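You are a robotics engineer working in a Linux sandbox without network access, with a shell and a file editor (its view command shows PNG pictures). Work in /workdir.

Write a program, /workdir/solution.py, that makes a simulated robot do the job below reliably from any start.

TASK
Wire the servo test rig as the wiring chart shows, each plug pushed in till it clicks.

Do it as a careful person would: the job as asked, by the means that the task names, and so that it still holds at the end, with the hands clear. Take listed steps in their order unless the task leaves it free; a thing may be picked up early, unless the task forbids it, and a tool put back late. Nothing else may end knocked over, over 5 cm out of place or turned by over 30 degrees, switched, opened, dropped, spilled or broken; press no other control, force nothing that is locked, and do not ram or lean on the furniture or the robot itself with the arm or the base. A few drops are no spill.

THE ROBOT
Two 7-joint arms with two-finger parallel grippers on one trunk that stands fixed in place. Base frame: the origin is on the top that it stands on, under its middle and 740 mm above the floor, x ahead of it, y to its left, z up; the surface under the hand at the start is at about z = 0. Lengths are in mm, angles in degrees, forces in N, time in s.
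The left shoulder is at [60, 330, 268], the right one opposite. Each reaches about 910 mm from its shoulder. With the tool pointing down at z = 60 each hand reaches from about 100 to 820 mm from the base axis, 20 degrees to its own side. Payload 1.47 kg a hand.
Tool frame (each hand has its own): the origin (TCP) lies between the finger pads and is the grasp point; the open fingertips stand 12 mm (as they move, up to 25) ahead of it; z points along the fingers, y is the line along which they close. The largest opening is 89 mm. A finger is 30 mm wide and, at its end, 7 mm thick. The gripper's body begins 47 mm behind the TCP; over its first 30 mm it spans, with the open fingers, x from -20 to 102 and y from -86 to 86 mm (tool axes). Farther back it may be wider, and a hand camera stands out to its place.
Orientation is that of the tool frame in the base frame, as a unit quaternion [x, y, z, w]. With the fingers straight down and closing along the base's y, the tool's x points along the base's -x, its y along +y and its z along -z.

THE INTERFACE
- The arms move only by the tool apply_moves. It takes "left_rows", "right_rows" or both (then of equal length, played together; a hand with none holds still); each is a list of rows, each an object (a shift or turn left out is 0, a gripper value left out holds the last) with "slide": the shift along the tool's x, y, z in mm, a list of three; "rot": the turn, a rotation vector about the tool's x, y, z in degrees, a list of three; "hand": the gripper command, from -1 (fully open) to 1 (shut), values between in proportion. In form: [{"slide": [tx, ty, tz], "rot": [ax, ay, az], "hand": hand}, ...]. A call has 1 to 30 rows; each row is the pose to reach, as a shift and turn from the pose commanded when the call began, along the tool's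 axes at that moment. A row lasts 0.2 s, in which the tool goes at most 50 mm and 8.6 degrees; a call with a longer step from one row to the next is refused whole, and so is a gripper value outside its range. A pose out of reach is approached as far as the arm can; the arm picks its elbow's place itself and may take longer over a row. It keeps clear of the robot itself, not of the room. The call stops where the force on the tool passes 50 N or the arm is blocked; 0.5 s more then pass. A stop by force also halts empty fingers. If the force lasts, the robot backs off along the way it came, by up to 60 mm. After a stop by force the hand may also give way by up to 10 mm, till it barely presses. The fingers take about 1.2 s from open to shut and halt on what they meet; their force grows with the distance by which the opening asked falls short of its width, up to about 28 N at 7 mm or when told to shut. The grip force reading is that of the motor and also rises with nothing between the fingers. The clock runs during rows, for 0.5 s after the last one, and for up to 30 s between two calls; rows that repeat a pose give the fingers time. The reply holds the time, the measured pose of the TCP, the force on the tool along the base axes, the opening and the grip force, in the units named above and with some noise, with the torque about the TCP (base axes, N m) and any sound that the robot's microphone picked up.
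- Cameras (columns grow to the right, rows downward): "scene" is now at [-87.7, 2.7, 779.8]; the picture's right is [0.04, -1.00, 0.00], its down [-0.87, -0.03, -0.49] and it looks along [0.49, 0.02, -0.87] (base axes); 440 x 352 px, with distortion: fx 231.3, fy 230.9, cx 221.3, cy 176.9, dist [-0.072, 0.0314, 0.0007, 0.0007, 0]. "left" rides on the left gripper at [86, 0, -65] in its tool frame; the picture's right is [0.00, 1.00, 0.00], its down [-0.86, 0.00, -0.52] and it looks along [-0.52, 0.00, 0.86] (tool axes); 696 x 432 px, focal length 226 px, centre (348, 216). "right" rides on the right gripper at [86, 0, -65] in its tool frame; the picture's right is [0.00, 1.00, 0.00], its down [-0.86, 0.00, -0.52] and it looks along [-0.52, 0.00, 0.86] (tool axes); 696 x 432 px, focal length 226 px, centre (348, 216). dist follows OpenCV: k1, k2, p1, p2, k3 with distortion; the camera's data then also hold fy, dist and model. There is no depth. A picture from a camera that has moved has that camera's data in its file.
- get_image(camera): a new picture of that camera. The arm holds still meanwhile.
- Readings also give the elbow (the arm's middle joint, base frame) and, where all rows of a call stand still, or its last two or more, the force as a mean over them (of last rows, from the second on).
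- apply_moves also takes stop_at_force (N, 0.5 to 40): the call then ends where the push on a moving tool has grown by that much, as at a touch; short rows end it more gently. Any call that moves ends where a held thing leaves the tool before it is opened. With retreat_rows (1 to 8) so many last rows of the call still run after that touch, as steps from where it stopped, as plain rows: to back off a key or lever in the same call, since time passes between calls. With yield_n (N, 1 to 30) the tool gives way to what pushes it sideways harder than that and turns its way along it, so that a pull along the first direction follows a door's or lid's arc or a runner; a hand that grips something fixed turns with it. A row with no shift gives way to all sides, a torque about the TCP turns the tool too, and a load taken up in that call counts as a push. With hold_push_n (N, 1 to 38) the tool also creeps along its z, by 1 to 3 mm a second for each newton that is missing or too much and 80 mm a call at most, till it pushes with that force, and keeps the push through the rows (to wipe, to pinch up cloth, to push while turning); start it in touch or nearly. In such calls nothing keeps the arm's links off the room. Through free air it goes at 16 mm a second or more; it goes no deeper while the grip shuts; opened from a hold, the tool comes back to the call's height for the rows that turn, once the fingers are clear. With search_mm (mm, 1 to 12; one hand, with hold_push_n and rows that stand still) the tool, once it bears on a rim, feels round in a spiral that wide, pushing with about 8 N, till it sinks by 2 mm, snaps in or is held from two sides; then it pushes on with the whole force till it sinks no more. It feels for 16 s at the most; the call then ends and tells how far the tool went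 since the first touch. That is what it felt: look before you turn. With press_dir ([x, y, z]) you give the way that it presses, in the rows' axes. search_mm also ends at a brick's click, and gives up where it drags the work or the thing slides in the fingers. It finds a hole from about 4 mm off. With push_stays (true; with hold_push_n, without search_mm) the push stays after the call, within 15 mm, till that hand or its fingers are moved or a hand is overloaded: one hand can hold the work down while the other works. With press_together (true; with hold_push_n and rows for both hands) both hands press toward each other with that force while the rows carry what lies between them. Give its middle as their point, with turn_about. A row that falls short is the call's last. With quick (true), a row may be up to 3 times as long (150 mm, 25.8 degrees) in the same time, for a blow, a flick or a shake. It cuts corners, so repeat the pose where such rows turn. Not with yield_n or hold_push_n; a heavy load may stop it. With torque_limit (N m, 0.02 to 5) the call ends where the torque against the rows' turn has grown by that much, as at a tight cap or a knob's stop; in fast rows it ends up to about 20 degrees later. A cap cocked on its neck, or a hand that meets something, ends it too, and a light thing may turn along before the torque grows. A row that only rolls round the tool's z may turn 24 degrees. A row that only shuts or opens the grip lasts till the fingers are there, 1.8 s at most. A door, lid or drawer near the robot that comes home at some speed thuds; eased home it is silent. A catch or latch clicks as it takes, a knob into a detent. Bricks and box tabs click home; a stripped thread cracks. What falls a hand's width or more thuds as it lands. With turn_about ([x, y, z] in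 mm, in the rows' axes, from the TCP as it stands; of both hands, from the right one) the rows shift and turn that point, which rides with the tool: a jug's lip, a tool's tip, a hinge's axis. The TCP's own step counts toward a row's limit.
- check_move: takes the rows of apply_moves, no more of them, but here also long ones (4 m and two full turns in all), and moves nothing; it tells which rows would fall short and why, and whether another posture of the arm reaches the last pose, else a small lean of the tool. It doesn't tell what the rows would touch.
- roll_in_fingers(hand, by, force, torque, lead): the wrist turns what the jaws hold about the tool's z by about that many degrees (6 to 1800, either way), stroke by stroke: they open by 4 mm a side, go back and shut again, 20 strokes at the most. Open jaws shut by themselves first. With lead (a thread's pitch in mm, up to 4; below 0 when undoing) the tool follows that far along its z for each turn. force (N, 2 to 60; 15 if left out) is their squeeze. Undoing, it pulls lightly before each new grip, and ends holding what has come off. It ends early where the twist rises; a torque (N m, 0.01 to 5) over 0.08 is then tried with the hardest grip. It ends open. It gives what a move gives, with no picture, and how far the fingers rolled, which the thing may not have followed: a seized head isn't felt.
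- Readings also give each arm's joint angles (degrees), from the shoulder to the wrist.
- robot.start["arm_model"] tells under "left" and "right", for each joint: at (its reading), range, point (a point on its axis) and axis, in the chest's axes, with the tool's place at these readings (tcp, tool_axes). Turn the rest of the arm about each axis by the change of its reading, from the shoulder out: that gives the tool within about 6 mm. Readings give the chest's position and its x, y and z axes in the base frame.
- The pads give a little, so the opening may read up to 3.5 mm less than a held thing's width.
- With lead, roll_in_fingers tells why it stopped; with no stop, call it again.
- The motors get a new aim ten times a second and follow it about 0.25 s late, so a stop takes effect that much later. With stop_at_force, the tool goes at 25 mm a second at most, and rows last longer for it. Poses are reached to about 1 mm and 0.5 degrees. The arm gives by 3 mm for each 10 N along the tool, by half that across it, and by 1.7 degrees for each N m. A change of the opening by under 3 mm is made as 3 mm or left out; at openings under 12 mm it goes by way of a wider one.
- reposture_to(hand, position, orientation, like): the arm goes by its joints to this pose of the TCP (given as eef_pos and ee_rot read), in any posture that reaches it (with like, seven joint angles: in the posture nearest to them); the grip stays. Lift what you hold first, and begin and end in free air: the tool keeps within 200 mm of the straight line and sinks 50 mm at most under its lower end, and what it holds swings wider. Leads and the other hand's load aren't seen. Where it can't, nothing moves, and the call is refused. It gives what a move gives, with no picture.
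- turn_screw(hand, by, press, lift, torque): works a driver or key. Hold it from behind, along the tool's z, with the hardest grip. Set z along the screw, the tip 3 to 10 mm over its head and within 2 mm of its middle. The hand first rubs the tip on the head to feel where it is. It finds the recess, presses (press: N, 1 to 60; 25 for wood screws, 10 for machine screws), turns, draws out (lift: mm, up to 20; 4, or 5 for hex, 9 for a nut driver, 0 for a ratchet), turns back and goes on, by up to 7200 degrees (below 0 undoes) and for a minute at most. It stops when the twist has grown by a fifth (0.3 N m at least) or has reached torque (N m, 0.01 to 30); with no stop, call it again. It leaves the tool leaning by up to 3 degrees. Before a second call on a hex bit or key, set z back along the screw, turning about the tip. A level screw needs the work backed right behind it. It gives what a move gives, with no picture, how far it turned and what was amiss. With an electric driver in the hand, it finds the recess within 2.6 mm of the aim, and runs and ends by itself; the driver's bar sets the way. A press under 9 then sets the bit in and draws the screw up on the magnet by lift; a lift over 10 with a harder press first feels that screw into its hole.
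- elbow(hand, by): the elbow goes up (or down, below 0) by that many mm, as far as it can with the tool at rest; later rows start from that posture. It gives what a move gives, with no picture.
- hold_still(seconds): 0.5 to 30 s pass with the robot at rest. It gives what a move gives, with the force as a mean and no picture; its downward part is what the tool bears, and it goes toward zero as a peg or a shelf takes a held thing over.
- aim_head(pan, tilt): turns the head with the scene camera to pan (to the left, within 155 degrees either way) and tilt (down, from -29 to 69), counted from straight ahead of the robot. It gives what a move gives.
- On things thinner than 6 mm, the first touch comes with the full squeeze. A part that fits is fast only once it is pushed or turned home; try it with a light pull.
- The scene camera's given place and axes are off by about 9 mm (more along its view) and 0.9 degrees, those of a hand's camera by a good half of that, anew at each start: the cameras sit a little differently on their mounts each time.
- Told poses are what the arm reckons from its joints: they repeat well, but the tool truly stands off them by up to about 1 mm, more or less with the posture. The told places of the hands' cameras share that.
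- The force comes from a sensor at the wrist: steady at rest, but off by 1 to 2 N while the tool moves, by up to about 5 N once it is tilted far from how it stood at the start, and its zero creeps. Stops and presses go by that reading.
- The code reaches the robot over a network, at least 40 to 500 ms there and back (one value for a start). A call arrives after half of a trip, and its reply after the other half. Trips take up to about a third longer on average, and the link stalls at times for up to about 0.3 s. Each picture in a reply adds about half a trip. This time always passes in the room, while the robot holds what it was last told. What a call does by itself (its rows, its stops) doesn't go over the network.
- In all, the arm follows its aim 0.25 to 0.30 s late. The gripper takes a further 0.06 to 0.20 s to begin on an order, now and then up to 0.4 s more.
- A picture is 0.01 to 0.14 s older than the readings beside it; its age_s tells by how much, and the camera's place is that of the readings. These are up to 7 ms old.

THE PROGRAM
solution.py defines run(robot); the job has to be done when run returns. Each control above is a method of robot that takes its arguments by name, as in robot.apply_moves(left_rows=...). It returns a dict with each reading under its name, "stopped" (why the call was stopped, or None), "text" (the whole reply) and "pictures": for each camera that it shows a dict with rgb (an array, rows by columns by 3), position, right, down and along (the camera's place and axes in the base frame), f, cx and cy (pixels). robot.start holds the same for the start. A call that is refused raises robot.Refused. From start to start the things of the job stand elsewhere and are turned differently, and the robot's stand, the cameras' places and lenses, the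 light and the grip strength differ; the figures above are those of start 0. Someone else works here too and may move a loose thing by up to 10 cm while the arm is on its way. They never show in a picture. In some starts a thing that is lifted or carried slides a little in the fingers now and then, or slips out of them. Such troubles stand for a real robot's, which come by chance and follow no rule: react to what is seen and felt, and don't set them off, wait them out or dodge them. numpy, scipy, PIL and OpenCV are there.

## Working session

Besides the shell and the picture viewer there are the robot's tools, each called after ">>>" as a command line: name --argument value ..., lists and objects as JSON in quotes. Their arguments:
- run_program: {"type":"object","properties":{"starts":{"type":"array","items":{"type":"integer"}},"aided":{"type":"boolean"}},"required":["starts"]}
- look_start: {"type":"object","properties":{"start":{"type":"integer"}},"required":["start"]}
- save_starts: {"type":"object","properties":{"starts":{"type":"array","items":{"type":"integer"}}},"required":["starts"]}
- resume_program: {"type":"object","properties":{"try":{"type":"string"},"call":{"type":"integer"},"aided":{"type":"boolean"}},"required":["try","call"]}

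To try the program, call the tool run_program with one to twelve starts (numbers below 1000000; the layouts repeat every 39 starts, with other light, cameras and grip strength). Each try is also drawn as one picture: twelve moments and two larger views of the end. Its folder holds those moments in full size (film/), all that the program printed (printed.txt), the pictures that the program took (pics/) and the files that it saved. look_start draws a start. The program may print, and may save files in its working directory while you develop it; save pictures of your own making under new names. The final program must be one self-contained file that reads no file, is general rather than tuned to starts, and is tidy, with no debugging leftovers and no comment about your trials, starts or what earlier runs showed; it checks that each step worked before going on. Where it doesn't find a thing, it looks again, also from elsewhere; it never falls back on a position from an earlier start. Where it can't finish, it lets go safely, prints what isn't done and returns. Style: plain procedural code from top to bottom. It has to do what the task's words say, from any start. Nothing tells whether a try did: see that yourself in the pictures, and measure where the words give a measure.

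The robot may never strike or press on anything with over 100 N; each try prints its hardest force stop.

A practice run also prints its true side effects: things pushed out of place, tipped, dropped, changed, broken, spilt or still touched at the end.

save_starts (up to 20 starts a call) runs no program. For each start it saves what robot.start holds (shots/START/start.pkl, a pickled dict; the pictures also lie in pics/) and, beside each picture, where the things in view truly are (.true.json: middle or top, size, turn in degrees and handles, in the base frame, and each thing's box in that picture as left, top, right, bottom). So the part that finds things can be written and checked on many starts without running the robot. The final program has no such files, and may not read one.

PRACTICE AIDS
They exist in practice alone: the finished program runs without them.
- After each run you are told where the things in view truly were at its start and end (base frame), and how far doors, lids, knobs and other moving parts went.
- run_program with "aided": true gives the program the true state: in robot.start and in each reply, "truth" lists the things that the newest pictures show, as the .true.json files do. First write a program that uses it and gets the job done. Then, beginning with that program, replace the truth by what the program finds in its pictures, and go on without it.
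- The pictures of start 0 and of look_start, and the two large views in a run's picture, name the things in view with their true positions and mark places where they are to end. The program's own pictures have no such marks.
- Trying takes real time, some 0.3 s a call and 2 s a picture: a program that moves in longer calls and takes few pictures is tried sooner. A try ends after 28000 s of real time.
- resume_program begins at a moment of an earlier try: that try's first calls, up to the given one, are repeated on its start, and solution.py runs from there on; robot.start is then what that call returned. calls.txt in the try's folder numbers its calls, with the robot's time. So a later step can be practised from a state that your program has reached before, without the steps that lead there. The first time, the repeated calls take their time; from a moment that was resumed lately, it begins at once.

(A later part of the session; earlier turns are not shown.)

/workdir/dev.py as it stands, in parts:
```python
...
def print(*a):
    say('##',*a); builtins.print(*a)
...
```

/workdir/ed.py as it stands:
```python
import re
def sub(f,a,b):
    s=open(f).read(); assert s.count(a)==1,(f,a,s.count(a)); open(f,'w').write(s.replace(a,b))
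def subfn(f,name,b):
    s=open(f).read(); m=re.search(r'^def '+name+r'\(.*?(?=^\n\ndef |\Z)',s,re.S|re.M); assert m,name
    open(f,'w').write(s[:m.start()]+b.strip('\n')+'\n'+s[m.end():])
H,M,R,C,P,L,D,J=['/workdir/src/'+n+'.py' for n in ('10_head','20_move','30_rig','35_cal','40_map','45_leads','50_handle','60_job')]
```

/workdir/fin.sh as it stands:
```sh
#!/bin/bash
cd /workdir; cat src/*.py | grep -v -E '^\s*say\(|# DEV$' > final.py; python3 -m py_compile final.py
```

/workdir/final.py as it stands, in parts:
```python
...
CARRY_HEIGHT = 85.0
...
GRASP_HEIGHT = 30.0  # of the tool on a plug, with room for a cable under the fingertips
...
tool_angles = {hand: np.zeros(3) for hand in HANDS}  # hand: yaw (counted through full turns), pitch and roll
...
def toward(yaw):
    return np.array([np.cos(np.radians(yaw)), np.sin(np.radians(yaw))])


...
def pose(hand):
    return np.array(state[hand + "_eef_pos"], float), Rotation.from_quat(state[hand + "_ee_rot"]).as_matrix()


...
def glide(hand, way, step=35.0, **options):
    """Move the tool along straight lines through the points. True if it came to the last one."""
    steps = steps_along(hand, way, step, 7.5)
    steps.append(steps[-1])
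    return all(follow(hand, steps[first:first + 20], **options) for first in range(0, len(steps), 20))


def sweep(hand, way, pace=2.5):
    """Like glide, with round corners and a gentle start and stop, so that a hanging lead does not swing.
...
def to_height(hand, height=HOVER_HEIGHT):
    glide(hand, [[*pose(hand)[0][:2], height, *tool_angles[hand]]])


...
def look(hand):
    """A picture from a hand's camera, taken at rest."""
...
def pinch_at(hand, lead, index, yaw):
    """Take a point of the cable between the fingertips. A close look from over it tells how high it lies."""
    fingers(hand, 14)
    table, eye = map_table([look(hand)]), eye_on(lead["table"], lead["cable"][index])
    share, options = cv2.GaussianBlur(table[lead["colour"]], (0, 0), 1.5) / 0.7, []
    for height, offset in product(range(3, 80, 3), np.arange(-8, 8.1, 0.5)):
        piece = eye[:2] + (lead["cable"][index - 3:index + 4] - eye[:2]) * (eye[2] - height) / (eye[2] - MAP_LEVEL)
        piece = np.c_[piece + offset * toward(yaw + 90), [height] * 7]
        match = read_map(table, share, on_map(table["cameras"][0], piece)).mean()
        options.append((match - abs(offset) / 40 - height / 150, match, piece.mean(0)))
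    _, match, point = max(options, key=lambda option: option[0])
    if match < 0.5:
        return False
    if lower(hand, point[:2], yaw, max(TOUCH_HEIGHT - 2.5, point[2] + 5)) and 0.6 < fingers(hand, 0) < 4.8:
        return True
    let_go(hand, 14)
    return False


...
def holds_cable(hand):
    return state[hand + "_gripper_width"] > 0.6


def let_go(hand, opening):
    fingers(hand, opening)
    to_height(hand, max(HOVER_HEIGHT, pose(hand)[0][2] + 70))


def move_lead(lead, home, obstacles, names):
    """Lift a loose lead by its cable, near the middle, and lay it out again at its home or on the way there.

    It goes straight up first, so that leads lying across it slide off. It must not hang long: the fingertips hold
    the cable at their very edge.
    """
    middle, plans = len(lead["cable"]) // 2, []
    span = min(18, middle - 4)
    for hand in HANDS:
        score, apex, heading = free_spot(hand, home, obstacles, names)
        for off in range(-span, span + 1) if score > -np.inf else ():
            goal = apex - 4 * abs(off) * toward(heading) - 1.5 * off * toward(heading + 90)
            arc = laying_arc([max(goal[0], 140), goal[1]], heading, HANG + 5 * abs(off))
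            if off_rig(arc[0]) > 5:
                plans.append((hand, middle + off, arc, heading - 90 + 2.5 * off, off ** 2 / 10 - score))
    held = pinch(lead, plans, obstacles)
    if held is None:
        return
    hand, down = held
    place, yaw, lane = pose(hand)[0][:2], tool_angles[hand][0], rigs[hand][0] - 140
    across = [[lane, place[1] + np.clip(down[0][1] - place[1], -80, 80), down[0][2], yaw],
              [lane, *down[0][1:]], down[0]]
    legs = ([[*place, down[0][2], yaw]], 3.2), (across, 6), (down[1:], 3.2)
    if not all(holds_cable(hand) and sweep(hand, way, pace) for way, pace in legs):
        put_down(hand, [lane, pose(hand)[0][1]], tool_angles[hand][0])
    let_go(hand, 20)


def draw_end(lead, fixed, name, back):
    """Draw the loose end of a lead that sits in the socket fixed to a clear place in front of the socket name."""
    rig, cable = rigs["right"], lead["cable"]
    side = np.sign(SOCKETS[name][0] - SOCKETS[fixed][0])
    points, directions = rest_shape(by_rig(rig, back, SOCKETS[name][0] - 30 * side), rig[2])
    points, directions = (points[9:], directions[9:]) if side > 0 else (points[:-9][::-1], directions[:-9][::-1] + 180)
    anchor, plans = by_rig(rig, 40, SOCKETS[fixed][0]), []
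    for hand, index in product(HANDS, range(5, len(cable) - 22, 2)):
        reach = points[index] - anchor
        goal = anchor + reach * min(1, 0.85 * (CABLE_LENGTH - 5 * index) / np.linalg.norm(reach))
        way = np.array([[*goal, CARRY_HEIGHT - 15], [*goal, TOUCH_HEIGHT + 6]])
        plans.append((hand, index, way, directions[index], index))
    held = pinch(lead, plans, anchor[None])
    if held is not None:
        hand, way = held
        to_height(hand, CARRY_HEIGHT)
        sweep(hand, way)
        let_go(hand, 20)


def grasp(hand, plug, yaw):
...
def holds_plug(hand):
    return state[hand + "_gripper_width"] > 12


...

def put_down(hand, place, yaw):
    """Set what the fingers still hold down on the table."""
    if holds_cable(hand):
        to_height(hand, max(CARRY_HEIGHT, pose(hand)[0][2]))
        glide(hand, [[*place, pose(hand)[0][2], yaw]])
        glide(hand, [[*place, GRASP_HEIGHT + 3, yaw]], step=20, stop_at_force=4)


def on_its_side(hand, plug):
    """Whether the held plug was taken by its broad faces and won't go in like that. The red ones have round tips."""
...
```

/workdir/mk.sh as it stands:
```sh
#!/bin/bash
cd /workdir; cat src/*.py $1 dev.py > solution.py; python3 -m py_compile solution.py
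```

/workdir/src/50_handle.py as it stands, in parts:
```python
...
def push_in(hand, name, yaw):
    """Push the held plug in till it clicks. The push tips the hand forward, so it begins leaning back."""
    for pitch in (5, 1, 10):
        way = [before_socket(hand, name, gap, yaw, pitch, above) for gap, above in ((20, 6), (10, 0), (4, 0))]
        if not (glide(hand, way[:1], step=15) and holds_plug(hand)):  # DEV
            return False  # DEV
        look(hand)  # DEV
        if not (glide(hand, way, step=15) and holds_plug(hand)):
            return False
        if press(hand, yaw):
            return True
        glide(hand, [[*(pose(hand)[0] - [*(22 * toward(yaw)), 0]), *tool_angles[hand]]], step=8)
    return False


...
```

>>> run_program --starts '[3003,3004,3005,3006,3007,3008,3009,3010,3011,3012]'

```text
start 3003: the program ran to its end; ended at 949 s after 534 calls; force stops 0; side effects: none; picture: runs/054_start3003/film.png
truly, at the start (base frame, mm): power lead middle [257.0, 71.0, 3.0]; power plug middle [363.0, 88.0, 7.0], turned -103.0 degrees; power plug middle [345.0, 10.0, 7.0], turned -103.0 degrees; bus lead middle [233.0, 224.0, 4.0]; bus plug middle [343.0, 212.0, 8.0], turned -119.0 degrees; bus plug middle [301.0, 143.0, 7.0], turned -117.0 degrees; camera lead middle [216.0, -237.0, 3.0]; camera plug middle [291.0, -160.0, 7.0], turned -66.0 degrees; camera plug middle [323.0, -234.0, 7.0], turned -66.0 degrees; power lead middle [228.0, 240.0, 5.0]; power plug middle [262.0, 333.0, 7.0], turned -50.0 degrees; power plug middle [344.0, 275.0, 7.0], turned -60.0 degrees; bus lead middle [290.0, -72.0, 3.0]; bus plug middle [394.0, -42.0, 7.0], turned -96.0 degrees; bus plug middle [387.0, -122.0, 7.0], turned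 -96.0 degrees; wiring chart middle [625.0, 50.0, 133.0], turned -90.0 degrees
truly, at the end (base frame, mm): power lead middle [332.0, 160.0, 19.0]; power plug middle [429.0, 196.0, 36.0], turned -90.0 degrees; power plug middle [429.0, 123.0, 36.0], turned -90.0 degrees; bus lead middle [335.0, -45.0, 21.0]; bus plug middle [430.0, 23.0, 36.0], turned -90.0 degrees; bus plug middle [430.0, -118.0, 36.0], turned -90.0 degrees; camera lead middle [333.0, 11.0, 18.0]; camera plug middle [428.0, 73.0, 36.0], turned -90.0 degrees; camera plug middle [429.0, -51.0, 36.0], turned -90.0 degrees; power lead middle [332.0, 286.0, 19.0]; power plug middle [429.0, 328.0, 36.0], turned -90.0 degrees; power plug middle [429.0, 244.0, 36.0], turned -90.0 degrees; bus lead middle [332.0, -198.0, 19.0]; bus plug middle [430.0, -162.0, 36.0], turned -90.0 degrees; bus plug middle [430.0, -235.0, 36.0], turned -90.0 degrees; spare wheel middle [360.0, -720.0, 13.0], turned 40.0 degrees
All ten plugs have clicked home.

start 3004: the program ran to its end; ended at 1019 s after 540 calls; force stops 0; side effects: none; picture: runs/054_start3004/film.png
truly, at the start (base frame, mm): power lead middle [255.0, 94.0, 3.0]; power plug middle [358.0, 127.0, 7.0], turned -94.0 degrees; power plug middle [350.0, 47.0, 7.0], turned -95.0 degrees; bus lead middle [256.0, 42.0, 4.0]; bus plug middle [359.0, 89.0, 7.0], turned -84.0 degrees; bus plug middle [354.0, 9.0, 7.0], turned -87.0 degrees; camera lead middle [203.0, -136.0, 3.0]; camera plug middle [310.0, -134.0, 7.0], turned -111.0 degrees; camera plug middle [282.0, -208.0, 7.0], turned -111.0 degrees; power lead middle [233.0, 236.0, 3.0]; power plug middle [301.0, 318.0, 7.0], turned -62.0 degrees; power plug middle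 [339.0, 248.0, 7.0], turned -62.0 degrees; bus lead middle [281.0, -122.0, 4.0]; bus plug middle [382.0, -81.0, 7.0], turned -90.0 degrees; bus plug middle [382.0, -161.0, 7.0], turned -90.0 degrees; wiring chart middle [617.0, 2.0, 133.0], turned -90.0 degrees
truly, at the end (base frame, mm): power lead middle [332.0, 110.0, 19.0]; power plug middle [429.0, 146.0, 36.0], turned -90.0 degrees; power plug middle [429.0, 73.0, 36.0], turned -90.0 degrees; bus lead middle [335.0, -95.0, 23.0]; bus plug middle [430.0, -27.0, 36.0], turned -90.0 degrees; bus plug middle [430.0, -168.0, 36.0], turned -90.0 degrees; camera lead middle [334.0, -39.0, 18.0]; camera plug middle [428.0, 23.0, 36.0], turned -90.0 degrees; camera plug middle [428.0, -101.0, 36.0], turned -90.0 degrees; power lead middle [332.0, 236.0, 19.0]; power plug middle [429.0, 278.0, 36.0], turned -90.0 degrees; power plug middle [429.0, 194.0, 36.0], turned -90.0 degrees; bus lead middle [332.0, -248.0, 19.0]; bus plug middle [430.0, -212.0, 36.0], turned -90.0 degrees; bus plug middle [430.0, -285.0, 36.0], turned -90.0 degrees; spare wheel middle [360.0, -770.0, 13.0], turned 40.0 degrees
All ten plugs have clicked home.

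start 3005: the program ran to its end; ended at 859 s after 488 calls; force stops 0; side effects: none; picture: runs/054_start3005/film.png
truly, at the start (base frame, mm): power lead middle [240.0, -11.0, 3.0]; power plug middle [328.0, 49.0, 7.0], turned -78.0 degrees; power plug middle [345.0, -29.0, 7.0], turned -78.0 degrees; bus lead middle [292.0, 137.0, 3.0]; bus plug middle [393.0, 177.0, 7.0], turned -90.0 degrees; bus plug middle [392.0, 97.0, 7.0], turned -90.0 degrees; camera lead middle [254.0, -287.0, 3.0]; camera plug middle [355.0, -251.0, 7.0], turned -92.0 degrees; camera plug middle [351.0, -331.0, 7.0], turned -92.0 degrees; power lead middle [274.0, 333.0, 3.0]; power plug middle [381.0, 330.0, 7.0], turned -114.0 degrees; power plug middle [349.0, 257.0, 7.0], turned -114.0 degrees; bus lead middle [288.0, -140.0, 3.0]; bus plug middle [389.0, -100.0, 7.0], turned -91.0 degrees; bus plug middle [389.0, -180.0, 7.0], turned -91.0 degrees; wiring chart middle [625.0, 0.0, 133.0], turned -90.0 degrees
truly, at the end (base frame, mm): power lead middle [332.0, 110.0, 19.0]; power plug middle [429.0, 146.0, 36.0], turned -90.0 degrees; power plug middle [429.0, 73.0, 36.0], turned -90.0 degrees; bus lead middle [334.0, -97.0, 21.0]; bus plug middle [430.0, -27.0, 36.0], turned -90.0 degrees; bus plug middle [430.0, -168.0, 36.0], turned -90.0 degrees; camera lead middle [334.0, -39.0, 18.0]; camera plug middle [429.0, 23.0, 36.0], turned -90.0 degrees; camera plug middle [429.0, -101.0, 36.0], turned -90.0 degrees; power lead middle [332.0, 236.0, 19.0]; power plug middle [429.0, 278.0, 36.0], turned -90.0 degrees; power plug middle [429.0, 194.0, 36.0], turned -90.0 degrees; bus lead middle [332.0, -248.0, 19.0]; bus plug middle [430.0, -212.0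, 36.0], turned -90.0 degrees; bus plug middle [430.0, -285.0, 36.0], turned -90.0 degrees; spare wheel middle [360.0, -770.0, 13.0], turned 40.0 degrees
All ten plugs have clicked home.

start 3006: the program ran to its end; ended at 1064 s after 491 calls; force stops 0; side effects: none; picture: runs/054_start3006/film.png
truly, at the start (base frame, mm): power lead middle [260.0, 91.0, 4.0]; power plug middle [357.0, 137.0, 7.0], turned -87.0 degrees; power plug middle [361.0, 57.0, 7.0], turned -87.0 degrees; bus lead middle [199.0, 29.0, 3.0]; bus plug middle [289.0, 89.0, 7.0], turned -78.0 degrees; bus plug middle [306.0, 10.0, 7.0], turned -78.0 degrees; camera lead middle [208.0, -210.0, 3.0]; camera plug middle [313.0, -193.0, 7.0], turned -103.0 degrees; camera plug middle [295.0, -271.0, 7.0], turned -103.0 degrees; power lead middle [238.0, 299.0, 3.0]; power plug middle [343.0, 320.0, 7.0], turned -101.0 degrees; power plug middle [327.0, 241.0, 7.0], turned -101.0 degrees; bus lead middle [295.0, -77.0, 3.0]; bus plug middle [391.0, -27.0, 7.0], turned -84.0 degrees; bus plug middle [399.0, -107.0, 7.0], turned -84.0 degrees; wiring chart middle [620.0, -4.0, 133.0], turned -92.0 degrees
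truly, at the end (base frame, mm): power lead middle [332.0, 110.0, 19.0]; power plug middle [429.0, 146.0, 36.0], turned -90.0 degrees; power plug middle [429.0, 73.0, 36.0], turned -90.0 degrees; bus lead middle [334.0, -97.0, 21.0]; bus plug middle [430.0, -27.0, 36.0], turned -90.0 degrees; bus plug middle [430.0, -168.0, 36.0], turned -90.0 degrees; camera lead middle [333.0, -39.0, 18.0]; camera plug middle [429.0, 23.0, 36.0], turned -90.0 degrees; camera plug middle [428.0, -101.0, 36.0], turned -90.0 degrees; power lead middle [332.0, 236.0, 20.0]; power plug middle [428.0, 278.0, 37.0], turned -90.0 degrees; power plug middle [429.0, 194.0, 36.0], turned -90.0 degrees; bus lead middle [332.0, -248.0, 19.0]; bus plug middle [430.0, -212.0, 36.0], turned -90.0 degrees; bus plug middle [430.0, -285.0, 36.0], turned -90.0 degrees; spare wheel middle [360.0, -770.0, 13.0], turned 40.0 degrees
All ten plugs have clicked home.

start 3007: the program ran to its end; ended at 1195 s after 567 calls; force stops 0; side effects: none; picture: runs/054_start3007/film.png
truly, at the start (base frame, mm): power lead middle [295.0, 112.0, 4.0]; power plug middle [391.0, 146.0, 7.0], turned -96.0 degrees; power plug middle [397.0, 68.0, 7.0], turned -94.0 degrees; bus lead middle [288.0, 133.0, 3.0]; bus plug middle [385.0, 190.0, 7.0], turned -80.0 degrees; bus plug middle [390.0, 109.0, 7.0], turned -79.0 degrees; camera lead middle [243.0, -169.0, 3.0]; camera plug middle [344.0, -135.0, 7.0], turned -94.0 degrees; camera plug middle [339.0, -215.0, 7.0], turned -94.0 degrees; power lead middle [251.0, 347.0, 3.0]; power plug middle [353.0, 378.0, 7.0], turned -95.0 degrees; power plug middle [346.0, 299.0, 7.0], turned -95.0 degrees; bus lead middle [289.0, -62.0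, 3.0]; bus plug middle [387.0, -16.0, 7.0], turned -87.0 degrees; bus plug middle [392.0, -96.0, 7.0], turned -87.0 degrees; wiring chart middle [616.0, 97.0, 133.0], turned -90.0 degrees
truly, at the end (base frame, mm): power lead middle [331.0, 211.0, 18.0]; power plug middle [429.0, 246.0, 36.0], turned -90.0 degrees; power plug middle [428.0, 173.0, 35.0], turned -90.0 degrees; bus lead middle [335.0, 4.0, 21.0]; bus plug middle [430.0, 73.0, 36.0], turned -90.0 degrees; bus plug middle [430.0, -68.0, 36.0], turned -90.0 degrees; camera lead middle [333.0, 61.0, 18.0]; camera plug middle [428.0, 123.0, 36.0], turned -90.0 degrees; camera plug middle [428.0, -1.0, 36.0], turned -90.0 degrees; power lead middle [332.0, 335.0, 19.0]; power plug middle [429.0, 378.0, 36.0], turned -90.0 degrees; power plug middle [429.0, 294.0, 36.0], turned -90.0 degrees; bus lead middle [332.0, -148.0, 19.0]; bus plug middle [430.0, -112.0, 36.0], turned -90.0 degrees; bus plug middle [430.0, -185.0, 36.0], turned -90.0 degrees; spare wheel middle [360.0, -670.0, 13.0], turned 40.0 degrees
All ten plugs have clicked home.

start 3008: the program ran to its end; ended at 980 s after 484 calls; force stops 0; side effects: none; picture: runs/054_start3008/film.png
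truly, at the start (base frame, mm): power lead middle [246.0, 15.0, 3.0]; power plug middle [348.0, 47.0, 7.0], turned -95.0 degrees; power plug middle [341.0, -33.0, 7.0], turned -95.0 degrees; bus lead middle [288.0, 153.0, 3.0]; bus plug middle [393.0, 177.0, 7.0], turned -99.0 degrees; bus plug middle [381.0, 98.0, 7.0], turned -99.0 degrees; camera lead middle [259.0, -210.0, 4.0]; camera plug middle [368.0, -224.0, 8.0], turned -117.0 degrees; camera plug middle [324.0, -291.0, 7.0], turned -118.0 degrees; power lead middle [248.0, 310.0, 3.0]; power plug middle [355.0, 315.0, 7.0], turned -109.0 degrees; power plug middle [329.0, 240.0, 7.0], turned -109.0 degrees; bus lead middle [285.0, -163.0, 4.0]; bus plug middle [362.0, -86.0, 7.0], turned -67.0 degrees; bus plug middle [394.0, -159.0, 7.0], turned -67.0 degrees; wiring chart middle [625.0, 0.0, 133.0], turned -90.0 degrees
truly, at the end (base frame, mm): power lead middle [332.0, 110.0, 19.0]; power plug middle [429.0, 146.0, 36.0], turned -90.0 degrees; power plug middle [429.0, 73.0, 36.0], turned -90.0 degrees; bus lead middle [334.0, -97.0, 21.0]; bus plug middle [430.0, -27.0, 36.0], turned -90.0 degrees; bus plug middle [430.0, -168.0, 36.0], turned -90.0 degrees; camera lead middle [333.0, -39.0, 18.0]; camera plug middle [428.0, 23.0, 36.0], turned -89.0 degrees; camera plug middle [429.0, -101.0, 36.0], turned -90.0 degrees; power lead middle [331.0, 235.0, 18.0]; power plug middle [428.0, 278.0, 35.0], turned -90.0 degrees; power plug middle [429.0, 194.0, 36.0], turned -90.0 degrees; bus lead middle [332.0, -248.0, 19.0]; bus plug middle [430.0, -212.0, 36.0], turned -90.0 degrees; bus plug middle [430.0, -285.0, 36.0], turned -90.0 degrees; spare wheel middle [360.0, -770.0, 13.0], turned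 40.0 degrees
All ten plugs have clicked home.

start 3009: the program ran to its end; ended at 1160 s after 554 calls; force stops 0; side effects: none; picture: runs/054_start3009/film.png
truly, at the start (base frame, mm): power lead middle [277.0, 48.0, 4.0]; power plug middle [375.0, 17.0, 7.0], turned -131.0 degrees; power plug middle [336.0, -41.0, 7.0], turned -126.0 degrees; bus lead middle [280.0, 117.0, 4.0]; bus plug middle [388.0, 149.0, 7.0], turned -90.0 degrees; bus plug middle [373.0, 82.0, 8.0], turned -84.0 degrees; camera lead middle [278.0, -321.0, 3.0]; camera plug middle [367.0, -262.0, 7.0], turned -79.0 degrees; camera plug middle [383.0, -341.0, 7.0], turned -79.0 degrees; power lead middle [246.0, 277.0, 3.0]; power plug middle [346.0, 315.0, 7.0], turned -91.0 degrees; power plug middle [345.0, 235.0, 7.0], turned -91.0 degrees; bus lead middle [259.0, -124.0, 3.0]; bus plug middle [367.0, -116.0, 7.0], turned -108.0 degrees; bus plug middle [343.0, -193.0, 7.0], turned -108.0 degrees; wiring chart middle [625.0, 0.0, 133.0], turned -90.0 degrees
truly, at the end (base frame, mm): power lead middle [333.0, 98.0, 27.0]; power plug middle [428.0, 73.0, 37.0], turned 151.0 degrees; power plug middle [429.0, 146.0, 36.0], turned 90.0 degrees; bus lead middle [334.0, -97.0, 21.0]; bus plug middle [430.0, -27.0, 36.0], turned -90.0 degrees; bus plug middle [430.0, -168.0, 36.0], turned -90.0 degrees; camera lead middle [333.0, -39.0, 18.0]; camera plug middle [428.0, 23.0, 36.0], turned -89.0 degrees; camera plug middle [429.0, -101.0, 36.0], turned -90.0 degrees; power lead middle [332.0, 236.0, 19.0]; power plug middle [429.0, 278.0, 36.0], turned -90.0 degrees; power plug middle [429.0, 194.0, 36.0], turned -90.0 degrees; bus lead middle [332.0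, -248.0, 19.0]; bus plug middle [430.0, -285.0, 36.0], turned -90.0 degrees; spare wheel middle [360.0, -770.0, 13.0], turned 40.0 degrees; spare wheel middle [450.0, -800.0, 13.0], turned 0.0 degrees
All ten plugs have clicked home.

start 3010: the program ran to its end; ended at 1460 s after 751 calls; force stops 0; side effects: none; picture: runs/054_start3010/film.png
truly, at the start (base frame, mm): power lead middle [286.0, 82.0, 4.0]; power plug middle [396.0, 83.0, 7.0], turned -110.0 degrees; power plug middle [362.0, 12.0, 7.0], turned -110.0 degrees; bus lead middle [276.0, 136.0, 4.0]; bus plug middle [344.0, 222.0, 7.0], turned -59.0 degrees; bus plug middle [381.0, 153.0, 7.0], turned -59.0 degrees; camera lead middle [199.0, -142.0, 4.0]; camera plug middle [294.0, -92.0, 8.0], turned -85.0 degrees; camera plug middle [302.0, -172.0, 7.0], turned -84.0 degrees; power lead middle [242.0, 378.0, 3.0]; power plug middle [349.0, 379.0, 7.0], turned -112.0 degrees; power plug middle [319.0, 304.0, 7.0], turned -112.0 degrees; bus lead middle [284.0, -97.0, 3.0]; bus plug middle [386.0, -60.0, 7.0], turned -92.0 degrees; bus plug middle [384.0, -140.0, 7.0], turned -92.0 degrees; wiring chart middle [621.0, 46.0, 133.0], turned -92.0 degrees
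truly, at the end (base frame, mm): power lead middle [330.0, 156.0, 20.0]; power plug middle [429.0, 196.0, 36.0], turned -90.0 degrees; power plug middle [429.0, 123.0, 36.0], turned -90.0 degrees; bus lead middle [335.0, -49.0, 21.0]; bus plug middle [430.0, 23.0, 36.0], turned -90.0 degrees; bus plug middle [430.0, -118.0, 36.0], turned -90.0 degrees; camera lead middle [333.0, 11.0, 18.0]; camera plug middle [428.0, 73.0, 36.0], turned -90.0 degrees; camera plug middle [429.0, -51.0, 36.0], turned -90.0 degrees; power lead middle [332.0, 286.0, 19.0]; power plug middle [429.0, 328.0, 36.0], turned -90.0 degrees; power plug middle [429.0, 244.0, 36.0], turned -90.0 degrees; bus lead middle [332.0, -203.0, 19.0]; bus plug middle [430.0, -162.0, 36.0], turned -90.0 degrees; bus plug middle [430.0, -235.0, 36.0], turned -90.0 degrees; spare wheel middle [360.0, -720.0, 13.0], turned 40.0 degrees
All ten plugs have clicked home.

start 3011: the program ran to its end; ended at 842 s after 487 calls; force stops 0; side effects: none; picture: runs/054_start3011/film.png
truly, at the start (base frame, mm): power lead middle [252.0, 25.0, 3.0]; power plug middle [356.0, 45.0, 7.0], turned -102.0 degrees; power plug middle [343.0, -30.0, 7.0], turned -101.0 degrees; bus lead middle [227.0, 128.0, 3.0]; bus plug middle [330.0, 174.0, 7.0], turned -81.0 degrees; bus plug middle [324.0, 101.0, 7.0], turned -82.0 degrees; camera lead middle [247.0, -252.0, 3.0]; camera plug middle [344.0, -206.0, 7.0], turned -87.0 degrees; camera plug middle [348.0, -286.0, 7.0], turned -87.0 degrees; power lead middle [253.0, 262.0, 3.0]; power plug middle [353.0, 300.0, 7.0], turned -91.0 degrees; power plug middle [351.0, 220.0, 7.0], turned -91.0 degrees; bus lead middle [286.0, -129.0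, 3.0]; bus plug middle [385.0, -86.0, 7.0], turned -89.0 degrees; bus plug middle [387.0, -166.0, 7.0], turned -89.0 degrees; wiring chart middle [625.0, 0.0, 133.0], turned -90.0 degrees
truly, at the end (base frame, mm): power lead middle [332.0, 110.0, 19.0]; power plug middle [429.0, 146.0, 36.0], turned -90.0 degrees; power plug middle [429.0, 73.0, 36.0], turned -90.0 degrees; bus lead middle [334.0, -97.0, 21.0]; bus plug middle [430.0, -27.0, 36.0], turned -90.0 degrees; bus plug middle [430.0, -168.0, 36.0], turned -90.0 degrees; camera lead middle [333.0, -39.0, 18.0]; camera plug middle [429.0, 23.0, 36.0], turned -90.0 degrees; camera plug middle [428.0, -101.0, 36.0], turned -90.0 degrees; power lead middle [332.0, 237.0, 20.0]; power plug middle [428.0, 278.0, 37.0], turned -90.0 degrees; power plug middle [428.0, 194.0, 36.0], turned -91.0 degrees; bus lead middle [332.0, -248.0, 19.0]; bus plug middle [430.0, -212.0, 36.0], turned -90.0 degrees; bus plug middle [430.0, -285.0, 36.0], turned -90.0 degrees; spare wheel middle [360.0, -770.0, 13.0], turned 40.0 degrees
All ten plugs have clicked home.

start 3012: the program ran to its end; ended at 909 s after 516 calls; force stops 0; side effects: none; picture: runs/054_start3012/film.png
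truly, at the start (base frame, mm): power lead middle [259.0, 69.0, 4.0]; power plug middle [364.0, 46.0, 7.0], turned -125.0 degrees; power plug middle [316.0, -21.0, 7.0], turned -125.0 degrees; bus lead middle [240.0, 83.0, 3.0]; bus plug middle [304.0, 175.0, 7.0], turned -53.0 degrees; bus plug middle [342.0, 106.0, 7.0], turned -59.0 degrees; camera lead middle [248.0, -330.0, 3.0]; camera plug middle [321.0, -252.0, 7.0], turned -65.0 degrees; camera plug middle [355.0, -325.0, 7.0], turned -65.0 degrees; power lead middle [304.0, 336.0, 3.0]; power plug middle [411.0, 339.0, 7.0], turned -111.0 degrees; power plug middle [382.0, 264.0, 7.0], turned -111.0 degrees; bus lead middle [293.0, -76.0, 3.0]; bus plug middle [390.0, -16.0, 7.0], turned -91.0 degrees; bus plug middle [388.0, -96.0, 7.0], turned -91.0 degrees; wiring chart middle [623.0, -5.0, 133.0], turned -92.0 degrees
truly, at the end (base frame, mm): power lead middle [332.0, 109.0, 19.0]; power plug middle [429.0, 146.0, 36.0], turned -90.0 degrees; power plug middle [429.0, 73.0, 36.0], turned -90.0 degrees; bus lead middle [334.0, -98.0, 21.0]; bus plug middle [430.0, -27.0, 36.0], turned -90.0 degrees; bus plug middle [430.0, -168.0, 36.0], turned -90.0 degrees; camera lead middle [333.0, -39.0, 18.0]; camera plug middle [429.0, 23.0, 36.0], turned -90.0 degrees; camera plug middle [428.0, -101.0, 36.0], turned -90.0 degrees; power lead middle [332.0, 236.0, 19.0]; power plug middle [429.0, 278.0, 36.0], turned -90.0 degrees; power plug middle [429.0, 194.0, 36.0], turned -90.0 degrees; bus lead middle [336.0, -270.0, 19.0]; bus plug middle [430.0, -212.0, 36.0], turned -90.0 degrees; bus plug middle [430.0, -285.0, 36.0], turned -90.0 degrees; spare wheel middle [360.0, -770.0, 13.0], turned 40.0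 degrees
All ten plugs have clicked home.
```

```bash
cd /workdir; ls runs/054_start3009/pics | tail -12; cat > tmp/last.py <<'E'
import sys,glob,cv2,numpy as np
ims=[]
for r in sys.argv[1:]:
    fs=sorted(glob.glob(f'/workdir/runs/{r}/pics/*.png'),key=lambda f:int(f.split('/')[-1].split('_')[0]))
    for f in (fs[-2],fs[-4]):
        im=np.ascontiguousarray(cv2.imread(f)[::-1,::-1][120:]); cv2.putText(im,r[-4:]+' '+f.split('/')[-1],(5,20),0,0.6,(255,255,0),2); ims.append(im)
cv2.imwrite('/workdir/tmp/last.png',np.vstack([np.hstack(ims[i:i+2]) for i in range(0,len(ims),2)]))
E
python3 tmp/last.py 054_start3009 054_start3012 054_start3010; head -c 600 runs/054_start3009/calls.txt; grep -c . runs/054_start3009/calls.txt; grep -i -E 'thud|heard|stop' runs/054_start30*/calls.txt | head
```

```text
588_right.json
588_right.png
592_right.json
592_right.png
595_right.json
595_right.png
598_right.json
598_right.png
604_left.json
604_left.png
608_left.json
608_left.png
1 2.8 s reposture_to
2 4.6 s reposture_to
3 6.9 s reposture_to
4 8.5 s hold_still
5 8.9 s get_image
6 12.0 s apply_moves
7 13.4 s hold_still
8 13.9 s get_image
9 16.3 s apply_moves
10 17.7 s hold_still
11 18.1 s get_image
12 20.6 s apply_moves
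13 22.1 s hold_still
14 22.6 s get_image
15 24.8 s apply_moves
16 26.1 s hold_still
17 26.5 s get_image
18 29.0 s apply_moves
19 30.4 s hold_still
20 30.8 s get_image
21 33.3 s apply_moves
22 34.8 s hold_still
23 35.3 s get_image
24 37.6 s apply_moves
25 39.0 s hold_still
26 39.4 s get_image
27 41.5 s apply_moves
28 43.0 s hold_still
29 43.4 s get_image
554
```

View /workdir/tmp/last.png

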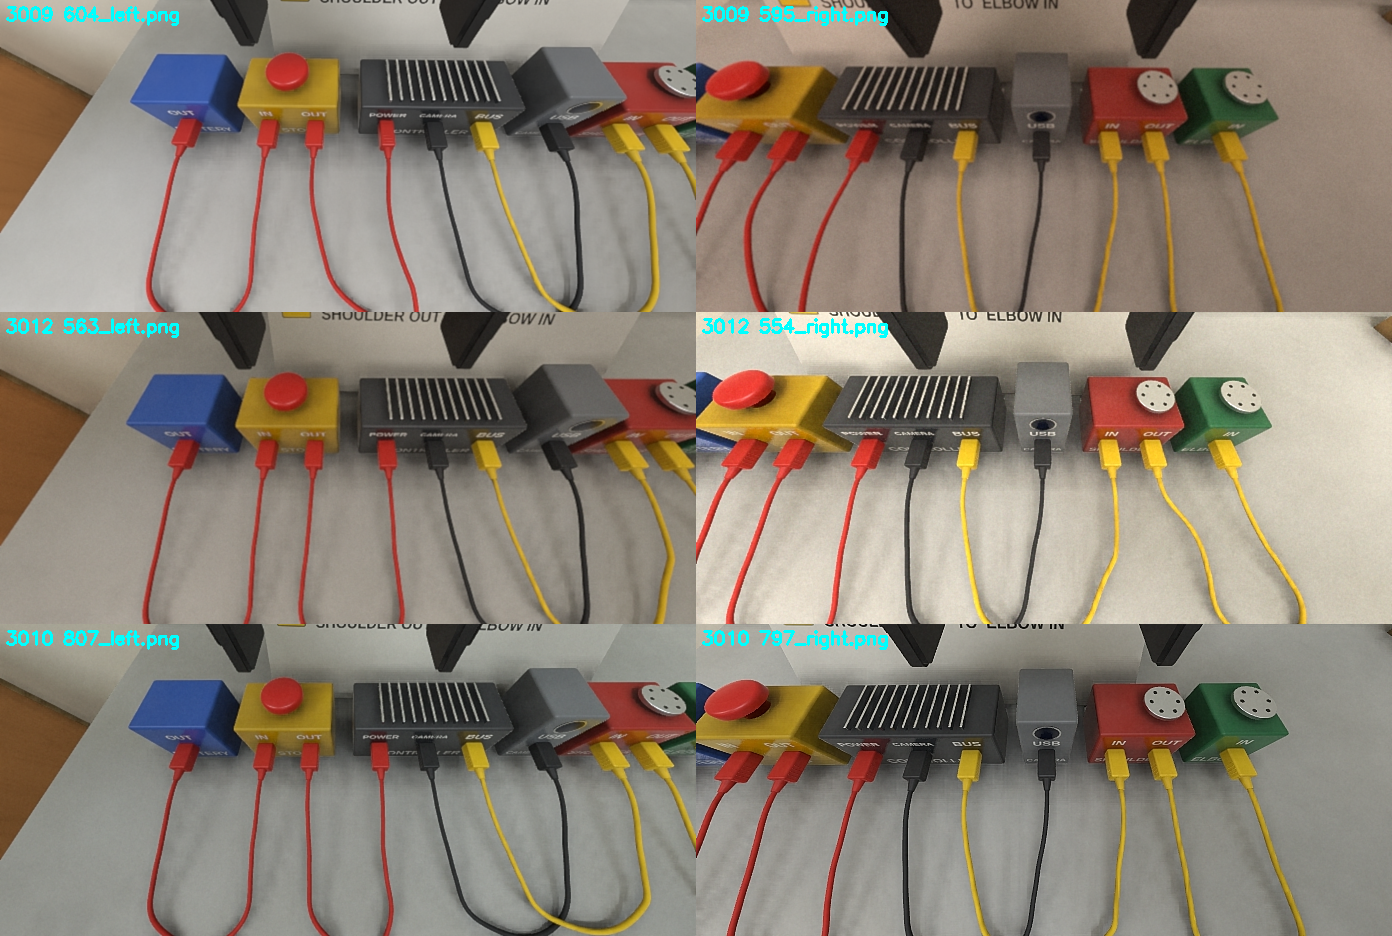

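```bash
cd /workdir; cp final.py tmp/final_054.py; python3 - <<'E'
exec(open('ed.py').read())
sub(D,'''        if not (glide(hand, way[:1], step=15) and holds_plug(hand)):  # DEV
            return False  # DEV
        look(hand)  # DEV
''','')
sub(D,'''            return True
        glide(hand, [[*(pose(hand)[0] - [*(22 * toward(yaw)), 0]), *tool_angles[hand]]], step=8)
''','''            return True
        print(f"No click at {name}; backing off.")
        glide(hand, [[*(pose(hand)[0] - [*(22 * toward(yaw)), 0]), *tool_angles[hand]]], step=8)
''')
subfn(D,'put_down','''def put_down(hand, place, yaw):
    """Set what the fingers still hold down on the table."""
    if not holds_cable(hand):
        print(f"The lead has slipped out of the {hand} hand; looking for it again.")
        return
    to_height(hand, max(CARRY_HEIGHT, pose(hand)[0][2]))
    glide(hand, [[*place, pose(hand)[0][2], yaw]])
    glide(hand, [[*place, GRASP_HEIGHT + 3, yaw]], step=20, stop_at_force=4)
''')
sub(D,'''        to_height(hand, CARRY_HEIGHT)
        sweep(hand, way)
        let_go(hand, 20)
''','''        to_height(hand, CARRY_HEIGHT)
        if not (holds_cable(hand) and sweep(hand, way)):
            put_down(hand, pose(hand)[0][:2], tool_angles[hand][0])
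        let_go(hand, 20)
''')
E
./mk.sh; ./fin.sh; diff tmp/final_054.py final.py; cat ev.py
```

```text
930c930,931
<         sweep(hand, way)
---
>         if not (holds_cable(hand) and sweep(hand, way)):
>             put_down(hand, pose(hand)[0][:2], tool_angles[hand][0])
1001a1003
>         print(f"No click at {name}; backing off.")
1008,1011c1010,1015
<     if holds_cable(hand):
<         to_height(hand, max(CARRY_HEIGHT, pose(hand)[0][2]))
<         glide(hand, [[*place, pose(hand)[0][2], yaw]])
<         glide(hand, [[*place, GRASP_HEIGHT + 3, yaw]], step=20, stop_at_force=4)
---
>     if not holds_cable(hand):
>         print(f"The lead has slipped out of the {hand} hand; looking for it again.")
>         return
>     to_height(hand, max(CARRY_HEIGHT, pose(hand)[0][2]))
>     glide(hand, [[*place, pose(hand)[0][2], yaw]])
>     glide(hand, [[*place, GRASP_HEIGHT + 3, yaw]], step=20, stop_at_force=4)
import sys,re,glob
# compact story of a run: decisions, pushes and anything unusual
for run in sys.argv[1:]:
  for d in sorted(glob.glob('/workdir/runs/'+run)):
    print('==',d.split('/')[-1]); out=[]; pic=None
    for l in open(d+'/log.txt'):
        l=l.strip().replace('np.float64','').replace('np.float32','').replace('array','')
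        m=re.match(r'(\d+) (\S+) PIC (\d+)',l)
        if m:
            pic=m[3]
            if 'survey' in m[2] and (not out or not out[-1].startswith('S')): out.append('S'+pic)
            continue
        if l.startswith('pinch'): out.append('\n  '+re.sub(r' +',' ',l[:90].replace('.',''))+' @'+pic); continue
        if l.startswith('survey'):
            c=[int(x) for x in re.findall(r'\d+',l)]; out.append('(%d,%d)'%(len(c),max(c+[0]))); continue
        if l.startswith('gaps'):
            g=[x.split(':')[1].strip(' }()') for x in l.split(',')]
            if any(x=='None' or abs(float(x))>2.5 for x in g): out.append('gaps'+','.join(g)+'@'+pic)
            continue
        if l.startswith('plug_in'):
            w=re.match(r'plug_in (.*?) (\[.*?\]) (\S+) .* (left|right) clear (\S+)',l); out.append('\n  %s %s h%s %s c%d @%s'%(w[1],w[2].replace('.',''),w[3],w[4][0],float(w[5]),pic)); continue
        if l.startswith('tail'):
            if int(l.split()[1])>33: out.append('tail'+l.split()[1])
            continue
        if l.startswith('spot'):
            if float(l.split()[1])<25: out.append('spot%d'%float(l.split()[1]))
            continue
        if l.startswith(('free','elbow')): continue
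        if l.startswith('close'):
            v=[float(x) for x in re.findall(r'-?\d+\.\d*',l)]
            if v[0]<0.8 or v[3]>6 or abs(v[1])+abs(v[2])>3: out.append(re.sub(' +',' ',l))
            continue
        if l.startswith('##'): out.append('\n  '+l[:100]); continue
        if not l[:1].isdigit(): out.append('\n  '+l[:150]); continue
        n,where=l.split()[:2]
        if 'its limit' in l: out.append('LIMIT#'+n)
        if 'heard' in l and 'snap' not in l: out.append('HEARD#'+n+re.search(r'heard:[^\']*',l)[0])
        if where.startswith('press<'):
            g=re.search(r"\['(\[.*?\])",l); out.append('ok' if 'snap' in l else 'push#%s%s'%(n,(g[1] if g else '').replace(' ','')))
        elif where.startswith('fingers<') and re.search(r' w (\S+) (2\d|3\d)\.',l):
            w=float(re.search(r' w (\S+)',l)[1])
            if not (16<w<18 or 2.5<w<4.5): out.append('WIDTH#%s:%s'%(n,w))
        elif 'REFUSED' in l: out.append('REFUSED#%s(%s)'%(n,where[:30]))
        elif 'check' in l.split()[2]:
            if 'every row' not in l: out.append('SHORT#'+n)
        elif 'lower<pinch_at' in where and float(l.split()[5])<26.8: pass
        elif l.endswith(']') and "['" in l and not where.startswith('fingers<let_go'):
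            out.append('\n   !#%s %s %s F%s %s'%(n,where[:32],' '.join(l.split()[2:8]),re.search(r' F (\S+ \S+ \S+)',l)[1],l[l.index("['"):][:150]))
        elif 'ELBOW' in l and float(l.split('ELBOW')[1].strip(' []').split(',')[2].split(']')[0])<250: out.append('ELBOW#'+n)
    print(' '.join(out))
```

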